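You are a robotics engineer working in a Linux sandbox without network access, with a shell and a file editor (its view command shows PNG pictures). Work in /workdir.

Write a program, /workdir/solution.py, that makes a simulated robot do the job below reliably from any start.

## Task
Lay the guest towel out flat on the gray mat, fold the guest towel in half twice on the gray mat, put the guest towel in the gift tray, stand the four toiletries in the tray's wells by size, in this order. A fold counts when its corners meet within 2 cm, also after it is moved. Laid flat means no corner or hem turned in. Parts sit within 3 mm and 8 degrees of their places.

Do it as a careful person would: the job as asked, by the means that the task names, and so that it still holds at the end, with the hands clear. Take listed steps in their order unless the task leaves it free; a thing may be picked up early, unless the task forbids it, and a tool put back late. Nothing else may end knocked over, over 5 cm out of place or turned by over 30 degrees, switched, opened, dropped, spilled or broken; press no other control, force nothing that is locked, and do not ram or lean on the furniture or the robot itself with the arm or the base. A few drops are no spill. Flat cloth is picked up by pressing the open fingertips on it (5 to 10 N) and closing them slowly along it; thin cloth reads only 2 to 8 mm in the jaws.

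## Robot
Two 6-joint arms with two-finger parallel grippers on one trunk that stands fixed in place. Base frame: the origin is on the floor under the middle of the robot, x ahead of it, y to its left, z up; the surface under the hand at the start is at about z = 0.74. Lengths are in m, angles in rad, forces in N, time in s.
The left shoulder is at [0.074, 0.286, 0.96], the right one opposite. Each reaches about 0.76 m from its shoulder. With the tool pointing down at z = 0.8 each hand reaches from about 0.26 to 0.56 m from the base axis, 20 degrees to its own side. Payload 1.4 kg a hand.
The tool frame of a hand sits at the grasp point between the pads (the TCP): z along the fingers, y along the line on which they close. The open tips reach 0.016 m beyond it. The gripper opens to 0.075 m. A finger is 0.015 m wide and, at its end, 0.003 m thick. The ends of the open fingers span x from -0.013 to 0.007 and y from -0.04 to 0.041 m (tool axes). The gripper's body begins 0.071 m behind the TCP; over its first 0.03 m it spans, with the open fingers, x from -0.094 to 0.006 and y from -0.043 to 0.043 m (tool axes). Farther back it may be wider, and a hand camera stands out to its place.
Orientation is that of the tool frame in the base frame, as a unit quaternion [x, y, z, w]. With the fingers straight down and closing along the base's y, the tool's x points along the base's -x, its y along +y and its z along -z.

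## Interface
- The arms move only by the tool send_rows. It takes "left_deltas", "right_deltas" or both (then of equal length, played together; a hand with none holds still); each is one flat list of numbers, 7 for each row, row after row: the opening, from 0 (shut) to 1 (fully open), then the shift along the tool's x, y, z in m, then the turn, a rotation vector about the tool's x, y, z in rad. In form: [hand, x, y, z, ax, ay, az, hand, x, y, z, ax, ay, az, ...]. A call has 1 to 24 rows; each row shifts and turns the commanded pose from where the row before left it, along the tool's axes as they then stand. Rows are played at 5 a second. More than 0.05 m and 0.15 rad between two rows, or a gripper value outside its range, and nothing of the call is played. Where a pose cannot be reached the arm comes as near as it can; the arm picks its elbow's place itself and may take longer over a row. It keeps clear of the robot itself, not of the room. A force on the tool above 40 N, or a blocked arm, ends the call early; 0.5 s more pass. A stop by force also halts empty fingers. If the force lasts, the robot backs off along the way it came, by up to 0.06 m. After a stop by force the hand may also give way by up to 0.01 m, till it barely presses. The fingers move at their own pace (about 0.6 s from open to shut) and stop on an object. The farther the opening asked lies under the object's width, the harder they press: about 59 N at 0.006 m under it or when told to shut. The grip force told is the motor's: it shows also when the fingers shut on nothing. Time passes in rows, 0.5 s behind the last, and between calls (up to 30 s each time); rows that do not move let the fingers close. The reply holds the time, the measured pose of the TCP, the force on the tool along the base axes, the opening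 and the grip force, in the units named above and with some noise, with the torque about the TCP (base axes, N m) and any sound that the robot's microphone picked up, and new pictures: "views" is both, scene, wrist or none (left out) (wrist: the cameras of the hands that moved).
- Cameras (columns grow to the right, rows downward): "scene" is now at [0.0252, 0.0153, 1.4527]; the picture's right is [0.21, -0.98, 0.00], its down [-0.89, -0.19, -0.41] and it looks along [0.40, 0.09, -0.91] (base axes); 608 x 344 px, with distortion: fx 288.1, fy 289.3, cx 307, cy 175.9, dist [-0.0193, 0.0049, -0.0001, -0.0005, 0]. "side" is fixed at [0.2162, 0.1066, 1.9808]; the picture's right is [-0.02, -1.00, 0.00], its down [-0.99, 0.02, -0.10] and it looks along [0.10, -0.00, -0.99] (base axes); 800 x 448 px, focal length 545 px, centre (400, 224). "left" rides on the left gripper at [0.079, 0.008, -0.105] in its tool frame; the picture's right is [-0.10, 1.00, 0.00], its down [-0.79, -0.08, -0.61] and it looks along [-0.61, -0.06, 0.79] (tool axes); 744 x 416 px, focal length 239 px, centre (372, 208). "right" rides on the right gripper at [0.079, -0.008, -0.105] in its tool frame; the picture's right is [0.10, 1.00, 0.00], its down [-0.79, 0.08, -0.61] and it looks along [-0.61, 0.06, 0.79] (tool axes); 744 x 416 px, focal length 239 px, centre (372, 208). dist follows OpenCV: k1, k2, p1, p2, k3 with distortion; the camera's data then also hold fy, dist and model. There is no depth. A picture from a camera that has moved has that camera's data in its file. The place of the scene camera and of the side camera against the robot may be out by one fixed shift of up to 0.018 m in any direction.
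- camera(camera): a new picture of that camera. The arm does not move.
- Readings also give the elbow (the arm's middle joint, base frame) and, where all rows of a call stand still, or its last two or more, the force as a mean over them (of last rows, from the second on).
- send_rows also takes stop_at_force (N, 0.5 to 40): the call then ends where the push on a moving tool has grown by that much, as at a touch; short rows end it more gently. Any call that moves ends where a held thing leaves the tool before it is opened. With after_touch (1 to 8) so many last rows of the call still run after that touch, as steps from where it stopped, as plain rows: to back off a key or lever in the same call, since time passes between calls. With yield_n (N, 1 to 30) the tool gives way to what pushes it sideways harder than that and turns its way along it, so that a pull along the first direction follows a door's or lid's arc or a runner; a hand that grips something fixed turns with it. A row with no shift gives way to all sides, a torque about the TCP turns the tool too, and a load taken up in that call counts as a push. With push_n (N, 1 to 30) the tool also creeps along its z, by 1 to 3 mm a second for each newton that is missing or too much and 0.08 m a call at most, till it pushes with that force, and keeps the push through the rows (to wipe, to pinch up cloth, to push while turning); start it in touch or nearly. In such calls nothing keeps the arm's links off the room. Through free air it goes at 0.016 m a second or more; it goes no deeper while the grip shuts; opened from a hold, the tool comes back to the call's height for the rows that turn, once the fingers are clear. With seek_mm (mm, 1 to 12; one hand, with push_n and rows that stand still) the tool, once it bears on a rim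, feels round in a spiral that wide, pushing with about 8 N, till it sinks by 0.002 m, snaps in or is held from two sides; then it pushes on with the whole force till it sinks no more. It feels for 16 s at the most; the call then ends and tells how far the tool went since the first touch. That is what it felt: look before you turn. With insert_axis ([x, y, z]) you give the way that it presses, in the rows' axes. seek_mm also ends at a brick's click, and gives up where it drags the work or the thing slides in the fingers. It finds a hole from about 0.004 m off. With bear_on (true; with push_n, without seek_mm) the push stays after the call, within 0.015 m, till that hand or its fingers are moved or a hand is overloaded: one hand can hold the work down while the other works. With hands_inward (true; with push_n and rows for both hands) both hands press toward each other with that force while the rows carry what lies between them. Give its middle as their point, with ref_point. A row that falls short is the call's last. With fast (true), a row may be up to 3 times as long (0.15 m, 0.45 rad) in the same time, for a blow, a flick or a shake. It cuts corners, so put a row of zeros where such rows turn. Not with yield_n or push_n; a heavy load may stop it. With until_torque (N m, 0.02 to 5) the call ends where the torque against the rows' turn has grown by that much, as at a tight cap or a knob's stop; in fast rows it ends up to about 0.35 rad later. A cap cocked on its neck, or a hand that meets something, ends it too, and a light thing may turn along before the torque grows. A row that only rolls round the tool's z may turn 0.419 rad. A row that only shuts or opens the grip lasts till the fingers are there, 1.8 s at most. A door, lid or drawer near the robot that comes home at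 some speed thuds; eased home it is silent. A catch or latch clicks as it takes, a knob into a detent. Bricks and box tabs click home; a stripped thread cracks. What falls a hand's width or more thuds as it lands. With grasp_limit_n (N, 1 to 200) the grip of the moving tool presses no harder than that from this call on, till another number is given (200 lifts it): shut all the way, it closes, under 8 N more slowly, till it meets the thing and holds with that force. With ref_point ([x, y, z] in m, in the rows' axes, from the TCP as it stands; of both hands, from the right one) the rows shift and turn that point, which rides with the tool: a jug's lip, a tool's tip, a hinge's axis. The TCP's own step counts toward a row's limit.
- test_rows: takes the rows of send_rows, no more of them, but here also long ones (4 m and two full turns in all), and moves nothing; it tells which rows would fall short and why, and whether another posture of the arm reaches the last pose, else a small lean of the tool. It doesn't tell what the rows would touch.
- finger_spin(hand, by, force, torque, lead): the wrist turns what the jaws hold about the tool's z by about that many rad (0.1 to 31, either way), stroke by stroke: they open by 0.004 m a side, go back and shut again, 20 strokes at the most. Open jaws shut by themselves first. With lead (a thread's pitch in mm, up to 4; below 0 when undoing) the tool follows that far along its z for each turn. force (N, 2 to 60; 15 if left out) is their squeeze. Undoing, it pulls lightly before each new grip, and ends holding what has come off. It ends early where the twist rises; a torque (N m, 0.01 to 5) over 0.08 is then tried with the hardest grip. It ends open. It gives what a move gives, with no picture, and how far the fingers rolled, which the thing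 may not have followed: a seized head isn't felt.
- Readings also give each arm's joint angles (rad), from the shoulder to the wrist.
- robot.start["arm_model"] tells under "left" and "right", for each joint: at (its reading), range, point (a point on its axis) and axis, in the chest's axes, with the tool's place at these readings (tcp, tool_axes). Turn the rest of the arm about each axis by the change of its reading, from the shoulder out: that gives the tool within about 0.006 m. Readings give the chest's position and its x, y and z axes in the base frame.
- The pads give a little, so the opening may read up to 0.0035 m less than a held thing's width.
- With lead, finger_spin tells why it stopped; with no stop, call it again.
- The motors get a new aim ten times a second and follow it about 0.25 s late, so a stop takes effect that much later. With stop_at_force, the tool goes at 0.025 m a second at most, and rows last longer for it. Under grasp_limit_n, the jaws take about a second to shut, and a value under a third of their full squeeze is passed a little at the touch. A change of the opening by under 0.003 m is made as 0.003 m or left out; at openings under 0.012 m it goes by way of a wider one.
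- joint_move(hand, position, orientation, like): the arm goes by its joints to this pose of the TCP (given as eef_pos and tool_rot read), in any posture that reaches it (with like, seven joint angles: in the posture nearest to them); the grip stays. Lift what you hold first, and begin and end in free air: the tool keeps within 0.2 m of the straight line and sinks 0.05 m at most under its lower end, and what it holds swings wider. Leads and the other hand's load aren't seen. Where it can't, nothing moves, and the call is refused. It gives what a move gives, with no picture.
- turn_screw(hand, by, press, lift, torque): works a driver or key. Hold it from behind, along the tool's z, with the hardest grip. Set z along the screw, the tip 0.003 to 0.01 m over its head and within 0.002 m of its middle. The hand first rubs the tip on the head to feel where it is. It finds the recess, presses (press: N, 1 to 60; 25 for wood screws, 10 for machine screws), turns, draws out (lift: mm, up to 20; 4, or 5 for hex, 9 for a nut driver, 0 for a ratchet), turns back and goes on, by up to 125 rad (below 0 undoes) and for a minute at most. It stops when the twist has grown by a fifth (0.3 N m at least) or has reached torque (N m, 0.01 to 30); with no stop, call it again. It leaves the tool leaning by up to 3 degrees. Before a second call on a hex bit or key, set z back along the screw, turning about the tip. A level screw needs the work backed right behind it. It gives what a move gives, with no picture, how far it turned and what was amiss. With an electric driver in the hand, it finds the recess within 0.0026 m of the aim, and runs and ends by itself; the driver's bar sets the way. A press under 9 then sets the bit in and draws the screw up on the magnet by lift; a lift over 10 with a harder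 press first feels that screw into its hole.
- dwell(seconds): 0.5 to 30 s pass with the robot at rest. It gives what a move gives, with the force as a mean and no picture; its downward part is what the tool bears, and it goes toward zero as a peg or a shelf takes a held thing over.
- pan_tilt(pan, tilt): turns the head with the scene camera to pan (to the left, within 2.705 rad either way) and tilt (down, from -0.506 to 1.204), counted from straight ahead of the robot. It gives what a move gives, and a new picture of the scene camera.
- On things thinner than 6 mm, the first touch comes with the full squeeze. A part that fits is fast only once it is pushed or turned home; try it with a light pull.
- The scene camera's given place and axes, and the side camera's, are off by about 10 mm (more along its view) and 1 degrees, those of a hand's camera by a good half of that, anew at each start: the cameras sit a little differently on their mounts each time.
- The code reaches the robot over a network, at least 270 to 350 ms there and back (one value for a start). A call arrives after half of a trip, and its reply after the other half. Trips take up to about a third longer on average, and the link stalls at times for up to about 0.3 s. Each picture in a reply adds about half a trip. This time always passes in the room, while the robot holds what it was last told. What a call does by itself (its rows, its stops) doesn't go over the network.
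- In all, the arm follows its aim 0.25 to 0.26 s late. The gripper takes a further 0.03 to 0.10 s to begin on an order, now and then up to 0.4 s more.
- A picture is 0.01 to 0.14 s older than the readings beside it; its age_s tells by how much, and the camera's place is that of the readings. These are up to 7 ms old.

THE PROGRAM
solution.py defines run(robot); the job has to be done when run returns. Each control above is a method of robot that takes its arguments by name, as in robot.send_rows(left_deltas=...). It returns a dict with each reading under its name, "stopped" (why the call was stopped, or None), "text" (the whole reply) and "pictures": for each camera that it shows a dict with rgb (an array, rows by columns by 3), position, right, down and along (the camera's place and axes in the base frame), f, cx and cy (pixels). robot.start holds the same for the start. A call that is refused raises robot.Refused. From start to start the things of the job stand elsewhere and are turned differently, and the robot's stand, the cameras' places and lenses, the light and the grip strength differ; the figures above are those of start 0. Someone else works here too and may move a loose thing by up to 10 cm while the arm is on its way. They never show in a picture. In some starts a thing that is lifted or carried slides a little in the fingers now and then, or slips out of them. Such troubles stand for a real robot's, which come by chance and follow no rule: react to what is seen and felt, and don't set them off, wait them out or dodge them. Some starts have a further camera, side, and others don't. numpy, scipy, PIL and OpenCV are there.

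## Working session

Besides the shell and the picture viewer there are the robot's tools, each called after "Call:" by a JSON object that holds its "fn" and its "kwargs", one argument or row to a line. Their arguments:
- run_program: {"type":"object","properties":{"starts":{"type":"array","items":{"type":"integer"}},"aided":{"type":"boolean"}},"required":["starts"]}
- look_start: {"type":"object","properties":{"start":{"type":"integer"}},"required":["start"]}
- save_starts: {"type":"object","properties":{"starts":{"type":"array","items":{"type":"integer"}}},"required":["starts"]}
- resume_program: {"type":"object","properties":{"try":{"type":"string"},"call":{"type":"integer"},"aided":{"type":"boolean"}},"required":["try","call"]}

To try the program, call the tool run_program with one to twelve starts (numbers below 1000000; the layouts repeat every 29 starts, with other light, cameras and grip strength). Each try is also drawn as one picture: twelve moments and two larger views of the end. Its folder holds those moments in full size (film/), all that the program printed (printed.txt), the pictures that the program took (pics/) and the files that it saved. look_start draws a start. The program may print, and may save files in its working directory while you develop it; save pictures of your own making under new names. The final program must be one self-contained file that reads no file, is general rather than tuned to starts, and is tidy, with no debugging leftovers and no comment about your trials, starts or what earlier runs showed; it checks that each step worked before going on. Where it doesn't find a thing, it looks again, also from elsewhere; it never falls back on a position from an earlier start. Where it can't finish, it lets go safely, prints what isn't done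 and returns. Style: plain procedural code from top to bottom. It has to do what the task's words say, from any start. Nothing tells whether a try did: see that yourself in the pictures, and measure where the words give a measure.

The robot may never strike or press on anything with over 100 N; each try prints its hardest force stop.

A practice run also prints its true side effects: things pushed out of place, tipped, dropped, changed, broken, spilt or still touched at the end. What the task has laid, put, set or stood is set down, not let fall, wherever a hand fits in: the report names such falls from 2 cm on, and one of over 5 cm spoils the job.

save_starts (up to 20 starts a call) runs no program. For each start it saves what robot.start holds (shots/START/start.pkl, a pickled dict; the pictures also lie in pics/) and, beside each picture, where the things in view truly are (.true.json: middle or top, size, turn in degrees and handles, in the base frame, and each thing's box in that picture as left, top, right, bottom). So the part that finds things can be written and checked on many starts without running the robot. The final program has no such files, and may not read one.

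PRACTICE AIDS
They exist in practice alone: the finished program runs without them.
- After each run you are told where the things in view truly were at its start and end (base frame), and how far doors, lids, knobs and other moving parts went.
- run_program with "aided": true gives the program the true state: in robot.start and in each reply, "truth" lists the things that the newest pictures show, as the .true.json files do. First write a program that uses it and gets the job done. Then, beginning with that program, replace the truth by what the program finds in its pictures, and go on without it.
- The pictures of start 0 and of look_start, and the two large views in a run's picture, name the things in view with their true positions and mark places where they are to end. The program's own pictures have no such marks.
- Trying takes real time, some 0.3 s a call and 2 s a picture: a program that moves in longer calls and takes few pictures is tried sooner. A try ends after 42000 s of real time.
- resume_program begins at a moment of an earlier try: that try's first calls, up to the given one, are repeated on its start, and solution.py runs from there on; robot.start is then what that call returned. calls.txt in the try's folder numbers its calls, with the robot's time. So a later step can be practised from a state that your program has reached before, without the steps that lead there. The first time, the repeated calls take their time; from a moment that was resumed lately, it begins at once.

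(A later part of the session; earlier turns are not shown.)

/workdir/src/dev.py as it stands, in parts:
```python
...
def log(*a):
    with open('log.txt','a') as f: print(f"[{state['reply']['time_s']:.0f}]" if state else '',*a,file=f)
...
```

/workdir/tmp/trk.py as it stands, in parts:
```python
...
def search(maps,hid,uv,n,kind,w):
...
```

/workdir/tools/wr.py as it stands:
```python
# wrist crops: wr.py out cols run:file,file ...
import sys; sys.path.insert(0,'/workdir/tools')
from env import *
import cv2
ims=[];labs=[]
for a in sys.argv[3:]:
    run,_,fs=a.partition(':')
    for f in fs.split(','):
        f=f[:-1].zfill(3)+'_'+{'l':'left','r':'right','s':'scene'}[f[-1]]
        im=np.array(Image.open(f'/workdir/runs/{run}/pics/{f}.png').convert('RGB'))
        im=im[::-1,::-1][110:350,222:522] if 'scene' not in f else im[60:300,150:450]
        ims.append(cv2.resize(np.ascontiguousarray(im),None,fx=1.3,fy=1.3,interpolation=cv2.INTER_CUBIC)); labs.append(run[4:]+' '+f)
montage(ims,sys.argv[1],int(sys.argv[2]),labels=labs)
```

Call:
{"fn": "run_program", "kwargs": {
  "starts": [22,53,71,108,121,173,176,220,240,273,294,339],
  "aided": true
}}

```text
start 22: the program ran to its end; ended at 283 s after 133 calls; force stops 0; side effects: none; picture: runs/018_start22/film.png
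truly, at the start (base frame, m): guest towel middle [0.443, 0.332, 0.761], its own corners [[0.403, 0.438, 0.743], [0.375, 0.281, 0.743], [0.344, 0.229, 0.743], [0.457, 0.426, 0.787]], 31% lying open; gray mat top [0.421, 0.14, 0.74], turned -90.0 degrees; gift tray top [0.531, -0.049, 0.755], turned -90.0 degrees; gift tray middle [0.531, -0.085, 0.762], turned -90.0 degrees; hand cream pot middle [0.29, -0.138, 0.774], turned -89.0 degrees; rose oil vial middle [0.292, -0.264, 0.785], turned -89.0 degrees; bath salts tube middle [0.292, -0.035, 0.779], turned 78.0 degrees; balm stick middle [0.291, -0.206, 0.783], turned -89.0 degrees; black prep board middle [0.418, -0.154, 0.745], turned -89.0 degrees
truly, at the end (base frame, m): guest towel middle [0.572, -0.072, 0.773], its own corners [[0.653, -0.124, 0.786], [0.654, -0.127, 0.795], [0.667, -0.101, 0.799], [0.643, -0.101, 0.802]], 26% lying open; gray mat top [0.421, 0.14, 0.74], turned -90.0 degrees; gift tray top [0.531, -0.049, 0.755], turned -90.0 degrees; gift tray middle [0.531, -0.085, 0.762], turned -90.0 degrees; hand cream pot middle [0.29, -0.138, 0.774], turned -89.0 degrees; rose oil vial middle [0.292, -0.264, 0.785], turned -89.0 degrees; bath salts tube middle [0.292, -0.035, 0.779], turned 78.0 degrees; balm stick middle [0.291, -0.206, 0.783], turned -89.0 degrees; black prep board middle [0.418, -0.154, 0.745], turned -89.0 degrees

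start 53: the program ran to its end; ended at 200 s after 91 calls; force stops 0; side effects: none; picture: runs/018_start53/film.png
truly, at the start (base frame, m): guest towel middle [0.443, 0.532, 0.761], its own corners [[0.403, 0.638, 0.743], [0.375, 0.482, 0.743], [0.344, 0.429, 0.743], [0.457, 0.626, 0.787]], 31% lying open; gray mat top [0.421, 0.34, 0.74], turned -90.0 degrees; gift tray top [0.446, 0.089, 0.755], turned -90.0 degrees; gift tray middle [0.447, 0.053, 0.762], turned -90.0 degrees; hand cream pot middle [0.278, 0.07, 0.774], turned -90.0 degrees; rose oil vial middle [0.279, -0.056, 0.785], turned -90.0 degrees; bath salts tube middle [0.278, 0.15, 0.779], turned -90.0 degrees; balm stick middle [0.296, -0.015, 0.783], turned 106.0 degrees; black prep board middle [0.407, 0.052, 0.745], turned -90.0 degrees
truly, at the end (base frame, m): guest towel middle [0.37, 0.415, 0.745], its own corners [[0.504, 0.232, 0.743], [0.246, 0.24, 0.743], [0.246, 0.586, 0.743], [0.455, 0.603, 0.751]], 91% lying open; gray mat top [0.421, 0.34, 0.74], turned -90.0 degrees; gift tray top [0.446, 0.089, 0.755], turned -90.0 degrees; gift tray middle [0.447, 0.053, 0.762], turned -90.0 degrees; hand cream pot middle [0.278, 0.07, 0.774], turned -90.0 degrees; rose oil vial middle [0.279, -0.056, 0.785], turned -90.0 degrees; bath salts tube middle [0.278, 0.15, 0.779], turned -90.0 degrees; balm stick middle [0.296, -0.015, 0.783], turned 106.0 degrees

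start 71: the program ran to its end; ended at 248 s after 119 calls; force stops 0; side effects: none; picture: runs/018_start71/film.png
truly, at the start (base frame, m): guest towel middle [0.393, 0.432, 0.761], its own corners [[0.353, 0.538, 0.743], [0.325, 0.381, 0.743], [0.294, 0.329, 0.743], [0.407, 0.526, 0.787]], 31% lying open; gray mat top [0.371, 0.24, 0.74], turned -90.0 degrees; gift tray top [0.401, -0.024, 0.755], turned -90.0 degrees; gift tray middle [0.401, -0.06, 0.762], turned -90.0 degrees; hand cream pot middle [0.233, -0.042, 0.774], turned -90.0 degrees; rose oil vial middle [0.241, -0.23, 0.754], turned -1.0 degrees; bath salts tube middle [0.233, 0.038, 0.779], turned -90.0 degrees; balm stick middle [0.243, -0.102, 0.783], turned 125.0 degrees; black prep board middle [0.361, -0.06, 0.745], turned -90.0 degrees
truly, at the end (base frame, m): guest towel middle [0.368, 0.447, 0.753], its own corners [[0.43, 0.524, 0.743], [0.426, 0.528, 0.754], [0.416, 0.551, 0.748], [0.411, 0.542, 0.765]], 27% lying open; gray mat top [0.371, 0.24, 0.74], turned -90.0 degrees; gift tray top [0.401, -0.024, 0.755], turned -90.0 degrees; gift tray middle [0.401, -0.06, 0.762], turned -90.0 degrees; hand cream pot middle [0.233, -0.042, 0.774], turned -90.0 degrees; rose oil vial middle [0.241, -0.23, 0.754], turned -1.0 degrees; bath salts tube middle [0.233, 0.038, 0.779], turned -90.0 degrees; balm stick middle [0.243, -0.102, 0.783], turned 125.0 degrees

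start 108: the program ran to its end; ended at 231 s after 107 calls; force stops 1, the hardest at 51 N; side effects: none; picture: runs/018_start108/film.png
truly, at the start (base frame, m): guest towel middle [0.493, 0.432, 0.761], its own corners [[0.453, 0.538, 0.743], [0.425, 0.381, 0.743], [0.394, 0.329, 0.743], [0.507, 0.526, 0.787]], 31% lying open; gray mat top [0.471, 0.24, 0.74], turned -90.0 degrees; gift tray top [0.525, 0.072, 0.755], turned -103.0 degrees; gift tray middle [0.517, 0.037, 0.762], turned -103.0 degrees; hand cream pot middle [0.408, -0.212, 0.77], turned 109.0 degrees; rose oil vial middle [0.333, -0.168, 0.785], turned -90.0 degrees; bath salts tube middle [0.333, 0.038, 0.779], turned -90.0 degrees; balm stick middle [0.333, -0.11, 0.783], turned -90.0 degrees; black prep board middle [0.461, -0.06, 0.745], turned -90.0 degrees
truly, at the end (base frame, m): guest towel middle [0.356, 0.398, 0.747], its own corners [[0.467, 0.441, 0.743], [0.402, 0.198, 0.743], [0.5, 0.403, 0.743], [0.34, 0.605, 0.743]], 60% lying open; gray mat top [0.471, 0.24, 0.74], turned -90.0 degrees; gift tray top [0.525, 0.072, 0.755], turned -103.0 degrees; gift tray middle [0.517, 0.037, 0.762], turned -103.0 degrees; hand cream pot middle [0.408, -0.212, 0.77], turned 109.0 degrees; rose oil vial middle [0.333, -0.168, 0.785], turned -90.0 degrees; bath salts tube middle [0.333, 0.038, 0.779], turned -90.0 degrees; balm stick middle [0.333, -0.11, 0.783], turned -90.0 degrees

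start 121: the program ran to its end; ended at 259 s after 123 calls; force stops 0; side effects: none; picture: runs/018_start121/film.png
truly, at the start (base frame, m): guest towel middle [0.443, 0.482, 0.761], its own corners [[0.403, 0.588, 0.743], [0.375, 0.431, 0.743], [0.344, 0.379, 0.743], [0.457, 0.576, 0.787]], 31% lying open; gray mat top [0.421, 0.29, 0.74], turned -90.0 degrees; gift tray top [0.447, 0.031, 0.755], turned -90.0 degrees; gift tray middle [0.447, -0.005, 0.762], turned -90.0 degrees; hand cream pot middle [0.279, 0.012, 0.774], turned -90.0 degrees; rose oil vial middle [0.28, -0.114, 0.785], turned -90.0 degrees; bath salts tube middle [0.279, 0.092, 0.779], turned -90.0 degrees; balm stick middle [0.279, -0.056, 0.783], turned -90.0 degrees; black prep board middle [0.407, -0.005, 0.745], turned -90.0 degrees
truly, at the end (base frame, m): guest towel middle [0.365, 0.379, 0.747], its own corners [[0.44, 0.558, 0.743], [0.437, 0.562, 0.757], [0.414, 0.194, 0.753], [0.404, 0.182, 0.743]], 53% lying open; gray mat top [0.421, 0.29, 0.74], turned -90.0 degrees; gift tray top [0.447, 0.031, 0.755], turned -90.0 degrees; gift tray middle [0.447, -0.005, 0.762], turned -90.0 degrees; hand cream pot middle [0.279, 0.012, 0.774], turned -90.0 degrees; rose oil vial middle [0.28, -0.114, 0.785], turned -90.0 degrees; bath salts tube middle [0.279, 0.092, 0.779], turned -90.0 degrees; balm stick middle [0.279, -0.056, 0.783], turned -90.0 degrees

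start 173: the program ran to its end; ended at 277 s after 128 calls; force stops 0; side effects: none; picture: runs/018_start173/film.png
truly, at the start (base frame, m): guest towel middle [0.393, 0.432, 0.761], its own corners [[0.353, 0.538, 0.743], [0.325, 0.381, 0.743], [0.294, 0.329, 0.743], [0.407, 0.526, 0.787]], 31% lying open; gray mat top [0.371, 0.24, 0.74], turned -90.0 degrees; gift tray top [0.486, 0.023, 0.755], turned 168.0 degrees; gift tray middle [0.451, 0.03, 0.762], turned 168.0 degrees; hand cream pot middle [0.315, -0.155, 0.774], turned 160.0 degrees; rose oil vial middle [0.384, -0.167, 0.785], turned 0.0 degrees; bath salts tube middle [0.248, 0.047, 0.779], turned -146.0 degrees; balm stick middle [0.246, -0.167, 0.783], turned -176.0 degrees; black prep board middle [0.369, -0.043, 0.745], turned -92.0 degrees
truly, at the end (base frame, m): guest towel middle [0.488, 0.027, 0.771], its own corners [[0.564, 0.121, 0.761], [0.535, 0.127, 0.773], [0.567, -0.02, 0.779], [0.56, 0.104, 0.758]], 28% lying open; gray mat top [0.371, 0.24, 0.74], turned -90.0 degrees; gift tray top [0.486, 0.023, 0.755], turned 168.0 degrees; gift tray middle [0.451, 0.03, 0.762], turned 168.0 degrees; hand cream pot middle [0.315, -0.155, 0.774], turned 160.0 degrees; rose oil vial middle [0.384, -0.167, 0.785], turned 0.0 degrees; bath salts tube middle [0.248, 0.047, 0.779], turned -146.0 degrees; balm stick middle [0.246, -0.167, 0.783], turned -176.0 degrees

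start 176: the program ran to its end; ended at 242 s after 122 calls; force stops 0; side effects: none; picture: runs/018_start176/film.png
truly, at the start (base frame, m): guest towel middle [0.443, 0.432, 0.761], its own corners [[0.403, 0.538, 0.743], [0.375, 0.381, 0.743], [0.344, 0.329, 0.743], [0.457, 0.526, 0.787]], 31% lying open; gray mat top [0.421, 0.24, 0.74], turned -90.0 degrees; gift tray top [0.454, 0.001, 0.755], turned -93.0 degrees; gift tray middle [0.453, -0.035, 0.762], turned -93.0 degrees; hand cream pot middle [0.286, -0.009, 0.774], turned -93.0 degrees; rose oil vial middle [0.271, -0.156, 0.785], turned -179.0 degrees; bath salts tube middle [0.29, 0.071, 0.779], turned -93.0 degrees; balm stick middle [0.275, -0.064, 0.783], turned -49.0 degrees; black prep board middle [0.413, -0.033, 0.745], turned -93.0 degrees
truly, at the end (base frame, m): guest towel middle [0.358, 0.443, 0.754], its own corners [[0.421, 0.519, 0.743], [0.428, 0.522, 0.752], [0.421, 0.537, 0.753], [0.399, 0.529, 0.776]], 27% lying open; gray mat top [0.421, 0.24, 0.74], turned -90.0 degrees; gift tray top [0.454, 0.001, 0.755], turned -93.0 degrees; gift tray middle [0.453, -0.035, 0.762], turned -93.0 degrees; hand cream pot middle [0.286, -0.009, 0.774], turned -93.0 degrees; rose oil vial middle [0.271, -0.156, 0.785], turned -179.0 degrees; bath salts tube middle [0.29, 0.071, 0.779], turned -93.0 degrees; balm stick middle [0.275, -0.064, 0.783], turned -49.0 degrees

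start 220: the program ran to its end; ended at 212 s after 99 calls; force stops 0; side effects: none; picture: runs/018_start220/film.png
truly, at the start (base frame, m): guest towel middle [0.493, 0.432, 0.761], its own corners [[0.453, 0.538, 0.743], [0.425, 0.381, 0.743], [0.394, 0.329, 0.743], [0.507, 0.526, 0.787]], 31% lying open; gray mat top [0.471, 0.24, 0.74], turned -90.0 degrees; gift tray top [0.494, -0.022, 0.755], turned -90.0 degrees; gift tray middle [0.494, -0.058, 0.762], turned -90.0 degrees; hand cream pot middle [0.326, -0.04, 0.774], turned -90.0 degrees; rose oil vial middle [0.343, -0.172, 0.785], turned 101.0 degrees; bath salts tube middle [0.326, 0.04, 0.779], turned -90.0 degrees; balm stick middle [0.327, -0.108, 0.783], turned -90.0 degrees; black prep board middle [0.454, -0.058, 0.745], turned -90.0 degrees
truly, at the end (base frame, m): guest towel middle [0.422, 0.249, 0.754], its own corners [[0.314, 0.257, 0.752], [0.464, 0.392, 0.743], [0.3, 0.321, 0.744], [0.352, 0.253, 0.758]], 37% lying open; gray mat top [0.471, 0.24, 0.74], turned -90.0 degrees; gift tray top [0.494, -0.022, 0.755], turned -90.0 degrees; gift tray middle [0.494, -0.058, 0.762], turned -90.0 degrees; hand cream pot middle [0.326, -0.04, 0.774], turned -90.0 degrees; rose oil vial middle [0.343, -0.172, 0.785], turned 101.0 degrees; bath salts tube middle [0.326, 0.04, 0.779], turned -90.0 degrees; balm stick middle [0.327, -0.108, 0.783], turned -90.0 degrees

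start 240: the program ran to its end; ended at 212 s after 100 calls; force stops 0; side effects: none; picture: runs/018_start240/film.png
truly, at the start (base frame, m): guest towel middle [0.393, 0.482, 0.761], its own corners [[0.353, 0.588, 0.743], [0.325, 0.431, 0.743], [0.294, 0.379, 0.743], [0.407, 0.576, 0.787]], 31% lying open; gray mat top [0.371, 0.29, 0.74], turned -90.0 degrees; gift tray top [0.401, 0.026, 0.755], turned -90.0 degrees; gift tray middle [0.401, -0.01, 0.762], turned -90.0 degrees; hand cream pot middle [0.233, 0.008, 0.774], turned -90.0 degrees; rose oil vial middle [0.233, -0.118, 0.785], turned -90.0 degrees; bath salts tube middle [0.233, 0.088, 0.779], turned -90.0 degrees; balm stick middle [0.233, -0.06, 0.783], turned -90.0 degrees; black prep board middle [0.361, -0.01, 0.745], turned -90.0 degrees
truly, at the end (base frame, m): guest towel middle [0.366, 0.351, 0.745], its own corners [[0.505, 0.525, 0.744], [0.254, 0.532, 0.743], [0.227, 0.165, 0.743], [0.426, 0.308, 0.749]], 88% lying open; gray mat top [0.371, 0.29, 0.74], turned -90.0 degrees; gift tray top [0.401, 0.026, 0.755], turned -90.0 degrees; gift tray middle [0.401, -0.01, 0.762], turned -90.0 degrees; hand cream pot middle [0.233, 0.008, 0.774], turned -90.0 degrees; rose oil vial middle [0.233, -0.118, 0.785], turned -90.0 degrees; bath salts tube middle [0.233, 0.088, 0.779], turned -90.0 degrees; balm stick middle [0.233, -0.06, 0.783], turned -90.0 degrees

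start 273: the program ran to its end; ended at 197 s after 86 calls; force stops 1, the hardest at 58 N; side effects: none; picture: runs/018_start273/film.png
truly, at the start (base frame, m): guest towel middle [0.343, 0.382, 0.761], its own corners [[0.303, 0.488, 0.743], [0.275, 0.331, 0.743], [0.244, 0.279, 0.743], [0.357, 0.476, 0.787]], 31% lying open; gray mat top [0.321, 0.19, 0.74], turned -90.0 degrees; gift tray top [0.396, 0.039, 0.755], turned -83.0 degrees; gift tray middle [0.401, 0.004, 0.762], turned -83.0 degrees; hand cream pot middle [0.21, -0.057, 0.774], turned -90.0 degrees; rose oil vial middle [0.211, -0.183, 0.785], turned -90.0 degrees; bath salts tube middle [0.21, 0.023, 0.779], turned -90.0 degrees; balm stick middle [0.29, -0.203, 0.783], turned -176.0 degrees; black prep board middle [0.339, -0.074, 0.745], turned -90.0 degrees
truly, at the end (base frame, m): guest towel middle [0.377, 0.349, 0.745], its own corners [[0.247, 0.178, 0.759], [0.459, 0.198, 0.743], [0.511, 0.529, 0.745], [0.259, 0.536, 0.749]], 95% lying open; gray mat top [0.321, 0.19, 0.74], turned -90.0 degrees; gift tray top [0.396, 0.039, 0.755], turned -83.0 degrees; gift tray middle [0.401, 0.004, 0.762], turned -83.0 degrees; hand cream pot middle [0.21, -0.057, 0.774], turned -90.0 degrees; rose oil vial middle [0.211, -0.183, 0.785], turned -90.0 degrees; bath salts tube middle [0.21, 0.023, 0.779], turned -90.0 degrees; balm stick middle [0.29, -0.203, 0.783], turned -176.0 degrees

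start 294: the program ran to its end; ended at 260 s after 123 calls; force stops 0; side effects: none; picture: runs/018_start294/film.png
truly, at the start (base frame, m): guest towel middle [0.393, 0.432, 0.761], its own corners [[0.353, 0.538, 0.743], [0.325, 0.381, 0.743], [0.294, 0.329, 0.743], [0.407, 0.526, 0.787]], 31% lying open; gray mat top [0.371, 0.24, 0.74], turned -90.0 degrees; gift tray top [0.389, -0.006, 0.755], turned 2.0 degrees; gift tray middle [0.425, -0.005, 0.762], turned 2.0 degrees; hand cream pot middle [0.328, -0.175, 0.774], turned -95.0 degrees; rose oil vial middle [0.232, -0.191, 0.785], turned -138.0 degrees; bath salts tube middle [0.233, 0.038, 0.779], turned -90.0 degrees; balm stick middle [0.233, -0.11, 0.783], turned -90.0 degrees; black prep board middle [0.361, -0.06, 0.745], turned -90.0 degrees
truly, at the end (base frame, m): guest towel middle [0.386, 0.384, 0.747], its own corners [[0.447, 0.571, 0.743], [0.438, 0.571, 0.756], [0.442, 0.201, 0.756], [0.453, 0.197, 0.743]], 53% lying open; gray mat top [0.371, 0.24, 0.74], turned -90.0 degrees; gift tray top [0.389, -0.006, 0.755], turned 2.0 degrees; gift tray middle [0.425, -0.005, 0.762], turned 2.0 degrees; hand cream pot middle [0.328, -0.175, 0.774], turned -95.0 degrees; rose oil vial middle [0.232, -0.191, 0.785], turned -138.0 degrees; bath salts tube middle [0.233, 0.038, 0.779], turned -90.0 degrees; balm stick middle [0.233, -0.11, 0.783], turned -90.0 degrees

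start 339: the program ran to its end; ended at 284 s after 138 calls; force stops 0; side effects: none; picture: runs/018_start339/film.png
truly, at the start (base frame, m): guest towel middle [0.493, 0.432, 0.761], its own corners [[0.453, 0.538, 0.743], [0.425, 0.381, 0.743], [0.394, 0.329, 0.743], [0.507, 0.526, 0.787]], 31% lying open; gray mat top [0.471, 0.24, 0.74], turned -90.0 degrees; gift tray top [0.501, -0.024, 0.755], turned -90.0 degrees; gift tray middle [0.501, -0.06, 0.762], turned -90.0 degrees; hand cream pot middle [0.333, -0.042, 0.774], turned -90.0 degrees; rose oil vial middle [0.332, -0.244, 0.754], turned -1.0 degrees; bath salts tube middle [0.333, 0.038, 0.779], turned -90.0 degrees; balm stick middle [0.333, -0.11, 0.783], turned -90.0 degrees; black prep board middle [0.461, -0.06, 0.745], turned -90.0 degrees
truly, at the end (base frame, m): guest towel middle [0.511, -0.021, 0.77], its own corners [[0.483, -0.109, 0.774], [0.597, -0.095, 0.761], [0.603, -0.087, 0.764], [0.586, -0.081, 0.776]], 28% lying open; gray mat top [0.471, 0.24, 0.74], turned -90.0 degrees; gift tray top [0.501, -0.024, 0.755], turned -90.0 degrees; gift tray middle [0.501, -0.06, 0.762], turned -90.0 degrees; hand cream pot middle [0.333, -0.042, 0.774], turned -90.0 degrees; rose oil vial middle [0.332, -0.244, 0.754], turned -1.0 degrees; bath salts tube middle [0.333, 0.038, 0.779], turned -90.0 degrees; balm stick middle [0.333, -0.11, 0.783], turned -90.0 degrees
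```

```bash
cd /workdir; cat > tools/summ.py <<'E'
import sys,re,glob,os,numpy as np
for d in sorted(glob.glob(f'/workdir/runs/{sys.argv[1]}_start*'),key=lambda s:int(s.split('start')[-1])):
    out=[]
    for l in open(d+'/log.txt'):
        m=re.match(r'\[(\d+)\] ([\w ]+?) TOWEL (\[\[.*\]\]) open ([\d.]+)',l)
        if m:
            c=np.array(eval(m.group(3))); t=m.group(2)
            if t.startswith('look'): out.append(f'L{float(m.group(4))*100:.0f}')
            elif t in('hung1','seesaw','shaken','hung2'): out.append(f'{t[0]+t[-1]}:{np.linalg.norm(c[0]-c[3])*100:.0f}')
            elif t=='fold1': 
                e=sorted(np.linalg.norm((c-np.roll(c,-1,0))[:,:2],axis=1))[:2]; out.append('F1 %.1f %.1f'%(e[0]*100,e[1]*100))
            elif t in('fold2','moved'): out.append('%s %.1f/%.1f'%(t,*[100*np.linalg.norm((c[:,None]-c)[...,:k],axis=-1).max() for k in(2,3)]))
        elif re.match(r'\[\d+\] closed',l): out.append(l.split()[2][0]+'%.1f'%(float(re.search(r'\] ([\d.]+) \[',l).group(1))*1000))
        elif re.match(r'\[\d+\] pair',l): out.append('('+l.split()[2]+')')
        elif re.match(r'\[\d+\] (MISS|FLAT)',l): out.append(l.split()[1])
        elif 'passed its limit' in l: out.append('FORCE'+l.split()[0])
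    print(os.path.basename(d)[9:],'v%d'%(int(d.split('start')[-1])//29%12),' '.join(out))
E
python3 tools/summ.py 018; python3 tools/plan.py tmp/a.png 5 'look1' 018;  python3 tools/plan.py tmp/b.png 5 'look[2-6]' 018
```

```text
22 v0 L31 l5.3 L47 (C-) (BC) (-A) (AB) l4.2 L47 (BC) r4.6 l5.3 sw:16 h1:36 h2:33 L98 FLAT r4.9 l6.8 F1 0.6 1.8 l5.3 fold2 2.0/2.2 l8.7 moved 2.9/3.0
53 v1 L31 l5.5 L65 (BC) (C-) (-C) (AB) l4.9 L55 (CB) r4.9 l5.5 h1:32 sn:27 h2:35 L86 (CB) r2.9 l7.5 h1:33 sw:28 h2:36 L91
71 v2 L31 l3.6 L64 (BC) r3.8 l4.0 h1:23 sw:24 h2:24 L89 (BC) r4.8 l6.4 h1:37 sn:30 h2:37 L100 FLAT r3.0 l3.8 F1 0.7 1.5 l7.8 fold2 3.0/3.4
108 v3 L31 l3.2 L44 (C-) r3.4 l6.1 h1:24 sn:22 h2:22 L81 (-C) (C-) (-A) (A-) FORCE#52 l3.2 MISS L28 (--) (-A) (A-) (--) l3.1 L38 (--) r5.0 l6.8 h1:20 sn:23 h2:22 L60
121 v4 L31 l4.9 L71 (BC) r4.9 l4.0 sw:21 h1:21 h2:21 L85 (BC) r4.7 l4.9 h1:23 sn:26 h2:23 L89 (BC) r5.2 l5.0 h1:36 sw:23 h2:35 L99 FLAT r4.7 l5.2 F1 0.5 1.6
173 v5 L31 l4.8 L46 (C-) (AC) (-A) (AB) l5.6 L44 (AD) r2.2 l5.6 h1:35 sn:34 h2:35 L99 FLAT r5.2 l4.4 F1 1.7 4.5 l7.0 fold2 4.3/6.3 l8.1 moved 15.0/15.1
176 v6 L31 l5.0 L65 (BC) r5.0 l5.3 h1:22 sw:24 h2:23 L86 (BC) r5.0 l4.0 h1:36 sn:33 h2:35 L100 FLAT r4.5 l5.3 F1 0.4 2.5 l6.5 fold2 3.0/4.1
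220 v7 L31 l3.7 L67 (BC) (C-) (-A) (AB) l4.0 MISS L28 (-A) (A-) (A-) (--) l2.5 MISS L23 (-C) (-A) (-A) (CA) l6.3 MISS L23 (-C) (C-) (-A) (CA) l3.3 L37 (-A) (-A) (CA) (CA) l4.2 L37
240 v8 L31 l4.3 L69 (BC) r2.7 l5.1 sw:21 h1:22 h2:22 L79 (BC) r3.6 l4.9 h1:23 sn:23 h2:23 L86 (BC) r2.4 l3.9 h1:23 sw:23 h2:23 L88
273 v9 L31 FORCE#14 l4.4 L51 (BC) (C-) (AC) (-A) l4.8 L41 (DA) r7.0 l5.2 h1:36 sn:35 h2:35 L93 (DA) r3.3 l4.1 h1:35 sw:33 h2:35 L95
294 v10 L31 l3.2 L61 (BC) r2.8 l5.3 h1:21 sw:23 h2:21 L83 (BC) r6.2 l2.8 h1:29 sn:25 h2:25 L91 (BC) r3.2 l7.1 sw:20 h1:36 h2:35 L100 FLAT r5.2 l6.6 F1 0.9 1.2
339 v11 L31 l3.6 L66 (BC) r6.8 l5.0 h1:29 sn:26 h2:26 L96 (BC) r4.0 l6.1 sw:23 h1:37 h2:35 L99 FLAT r5.0 l4.7 F1 1.4 2.8 l6.8 fold2 3.5/4.4 l7.2 moved 12.2/12.2
```

View /workdir/tmp/a.png

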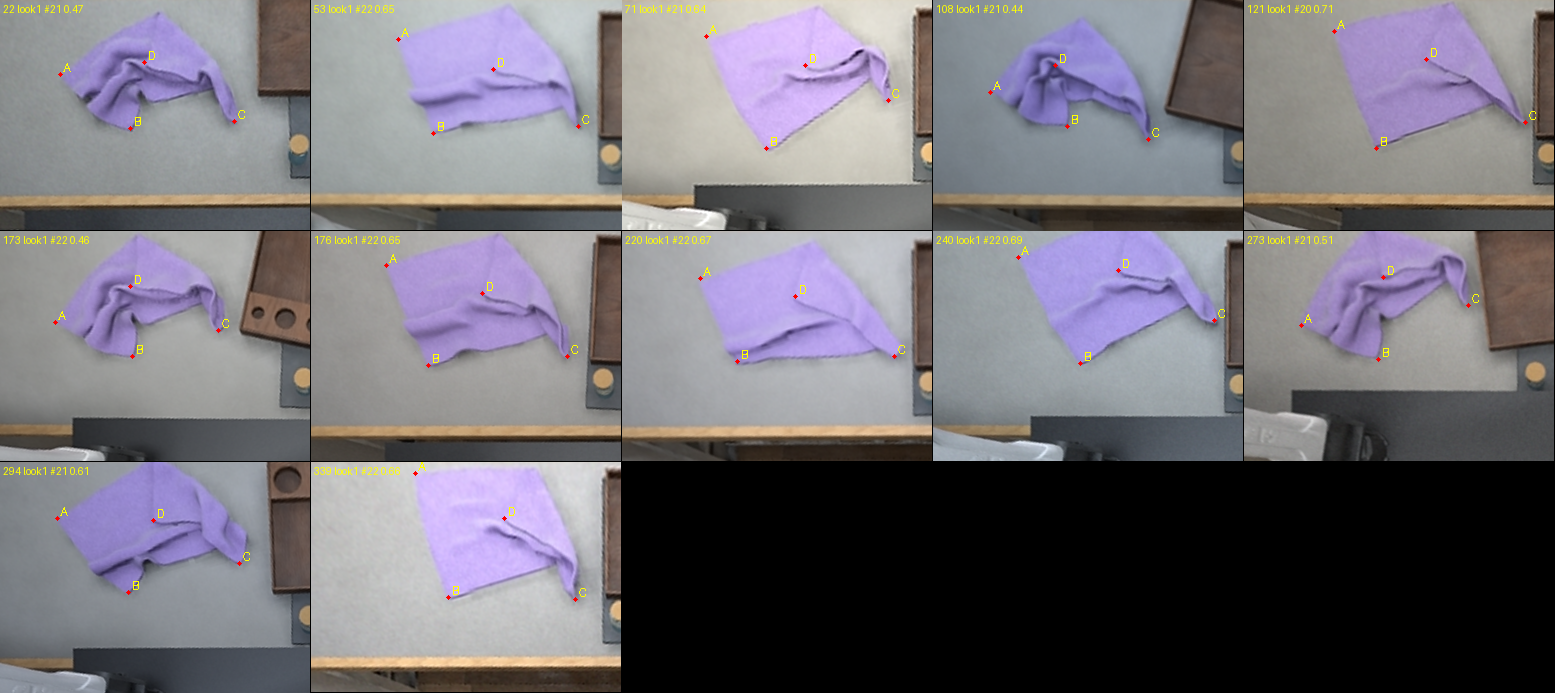

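View /workdir/tmp/b.png

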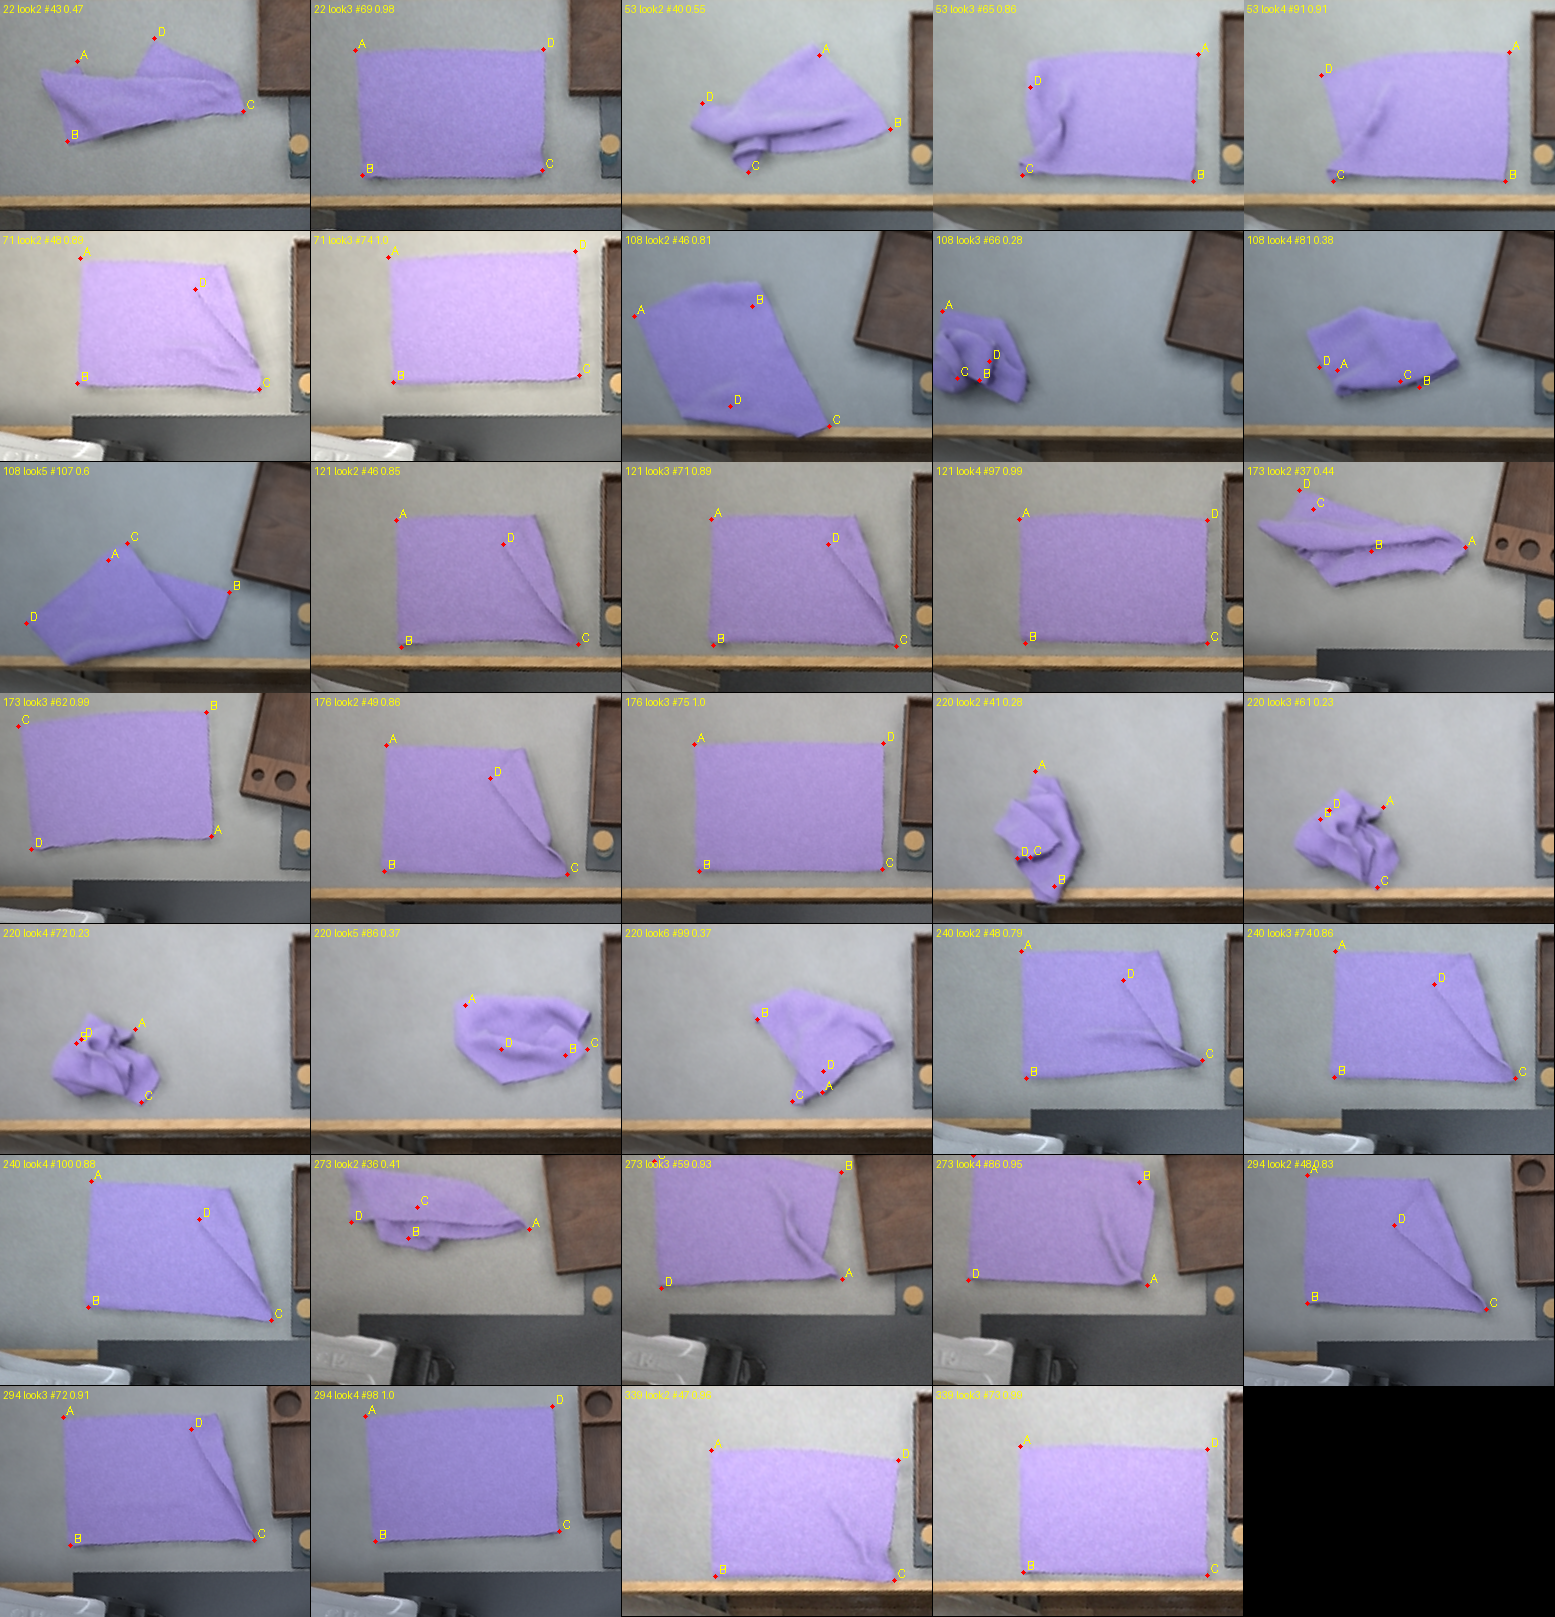

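```bash
cd /workdir; cat > tmp/t12.py <<'E'
import sys,re,subprocess
args=[]
for run,ks in (('018_start71',(0,1)),('018_start121',(0,1,2)),('018_start176',(0,1)),('018_start240',(1,2)),('018_start294',(1,))):
    L=open(f'runs/{run}/log.txt').read().split('\n'); pics=[]
    for i,l in enumerate(L):
        if 'drift right' in l or 'closed right' in l: pics.append(re.search(r"(\d+)_right",L[i-1]).group(1)+'r')
    args.append(run+':'+','.join(pics[2*k+j] for k in ks for j in (0,1)))
subprocess.run(['python3','tools/wr.py','tmp/a.png','4']+args)
E
python3 tmp/t12.py; for r in 22 53 173 220 273 108; do echo == $r; grep -m4 "pair" runs/018_start$r/log.txt; done; grep -B3 -A2 "passed its" runs/018_start{273,108}/log.txt | cut -c1-250
```

```text
== 22
[48] pair C- 1.04 0.47 0.26627053911388726
[48] pair BC 1.67 17.81 0.20847062143141437
[48] pair -A 1.93 72.77 0.23024334952393327
[48] pair AB 2.18 0.8 0.17491712323268999
== 53
[47] pair BC 0.26 12.98 0.2863424523188976
[47] pair C- 1.1 10.54 0.2713890196747101
[47] pair -C 1.49 12.98 0.33934643065752174
[47] pair AB 1.76 106.81 0.19686543627564512
== 173
[47] pair C- 1.36 1.01 0.2536217656274794
[47] pair AC 1.71 0.72 0.32430232808291737
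[47] pair -A 2.06 119.91 0.23518503353742576
[47] pair AB 2.34 32.22 0.16308280105516967
== 220
[49] pair BC 1.36 0.3 0.32674148802991054
[49] pair C- 1.39 0.87 0.2792561548113133
[49] pair -A 1.99 104.22 0.23974152748324623
[49] pair AB 3.49 61.99 0.1772794404323301
== 273
[46] pair BC 1.18 28.41 0.20820182516010777
[46] pair C- 1.59 0.48 0.24123018053303386
[46] pair AC 1.91 0.5 0.3306780912004909
[46] pair -A 2.21 98.23 0.24482646915723819
== 108
[46] pair C- 0.62 1.38 0.2721543679605384
[103] pair -C 1.4 0.52 0.2884441020371194
[103] pair C- 1.48 0.77 0.31842738575694174
[103] pair -A 2.1 97.61 0.24932709439609668
runs/018_start273/log.txt-  #12 t=26.4 real=91 send_rows {'push_n': 6.5, 'left_deltas': 9} l [0.2661, 0.2837, 0.7569] F[-1.5, 3.1, 15.4] w0.0385 g0.1   []
runs/018_start273/log.txt-[26] down left [ 0.0023 -0.0013 -0.0011] [ 0.8325 -0.0979 -0.0454] [-1.5, 3.1, 15.4]
runs/018_start273/log.txt-  #13 t=28.7 real=107 send_rows {'left_deltas': 7} l [0.2618, 0.2795, 0.7535] F[-2.1, 10.4, 34.4] w0.0148 g7.2   []
runs/018_start273/log.txt:  #14 t=30.0 real=117 send_rows {'left_deltas': 4, 'views': 'wrist'} l [0.2687, 0.273, 0.7562] F[1.9, 0.3, 1.4] w0.0044 g23.5 stopped in row 2 (left hand): the force on the tool passed its limit at 58 N (the readings  ['018_
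runs/018_start273/log.txt-[30] closed left [-0.0055 -0.0032 -0.0013] 0.0044 [1.9, 0.3, 1.4]
runs/018_start273/log.txt-[30] anchor [0.3549 0.1794 0.1946] 0.0 [0.1946 0.     0.    ]
--
runs/018_start108/log.txt-  #50 t=110.0 real=485 send_rows {'left_deltas': 1} l [0.2643, 0.261, 0.7688] F[3.1, 1.2, -3.3] w0.0378 g0.1   []
runs/018_start108/log.txt-  #51 t=112.6 real=494 send_rows {'push_n': 6.5, 'left_deltas': 9} l [0.2612, 0.262, 0.7566] F[-0.4, 0.0, 4.5] w0.0376 g0.1   []
runs/018_start108/log.txt-[113] down left [-0.0028  0.0008 -0.0031] [ 1.8853 -0.088   0.0003] [-0.4, 0.0, 4.5]
runs/018_start108/log.txt:  #52 t=114.9 real=506 send_rows {'left_deltas': 7} l [0.2612, 0.2595, 0.7554] F[-1.1, 0.0, 7.1] w0.0164 g0.5 stopped in row 6 (left hand): the force on the tool passed its limit at 51 N (the readings  []
runs/018_start108/log.txt-  #53 t=116.7 real=518 send_rows {'left_deltas': 5, 'views': 'wrist'} l [0.2608, 0.2598, 0.7536] F[-3.3, -0.8, 12.4] w0.0032 g55.9   ['066_left.png']
runs/018_start108/log.txt-[117] closed left [-0.0154 -0.0059 -0.0055] 0.0032 [-3.3, -0.8, 12.4]
```

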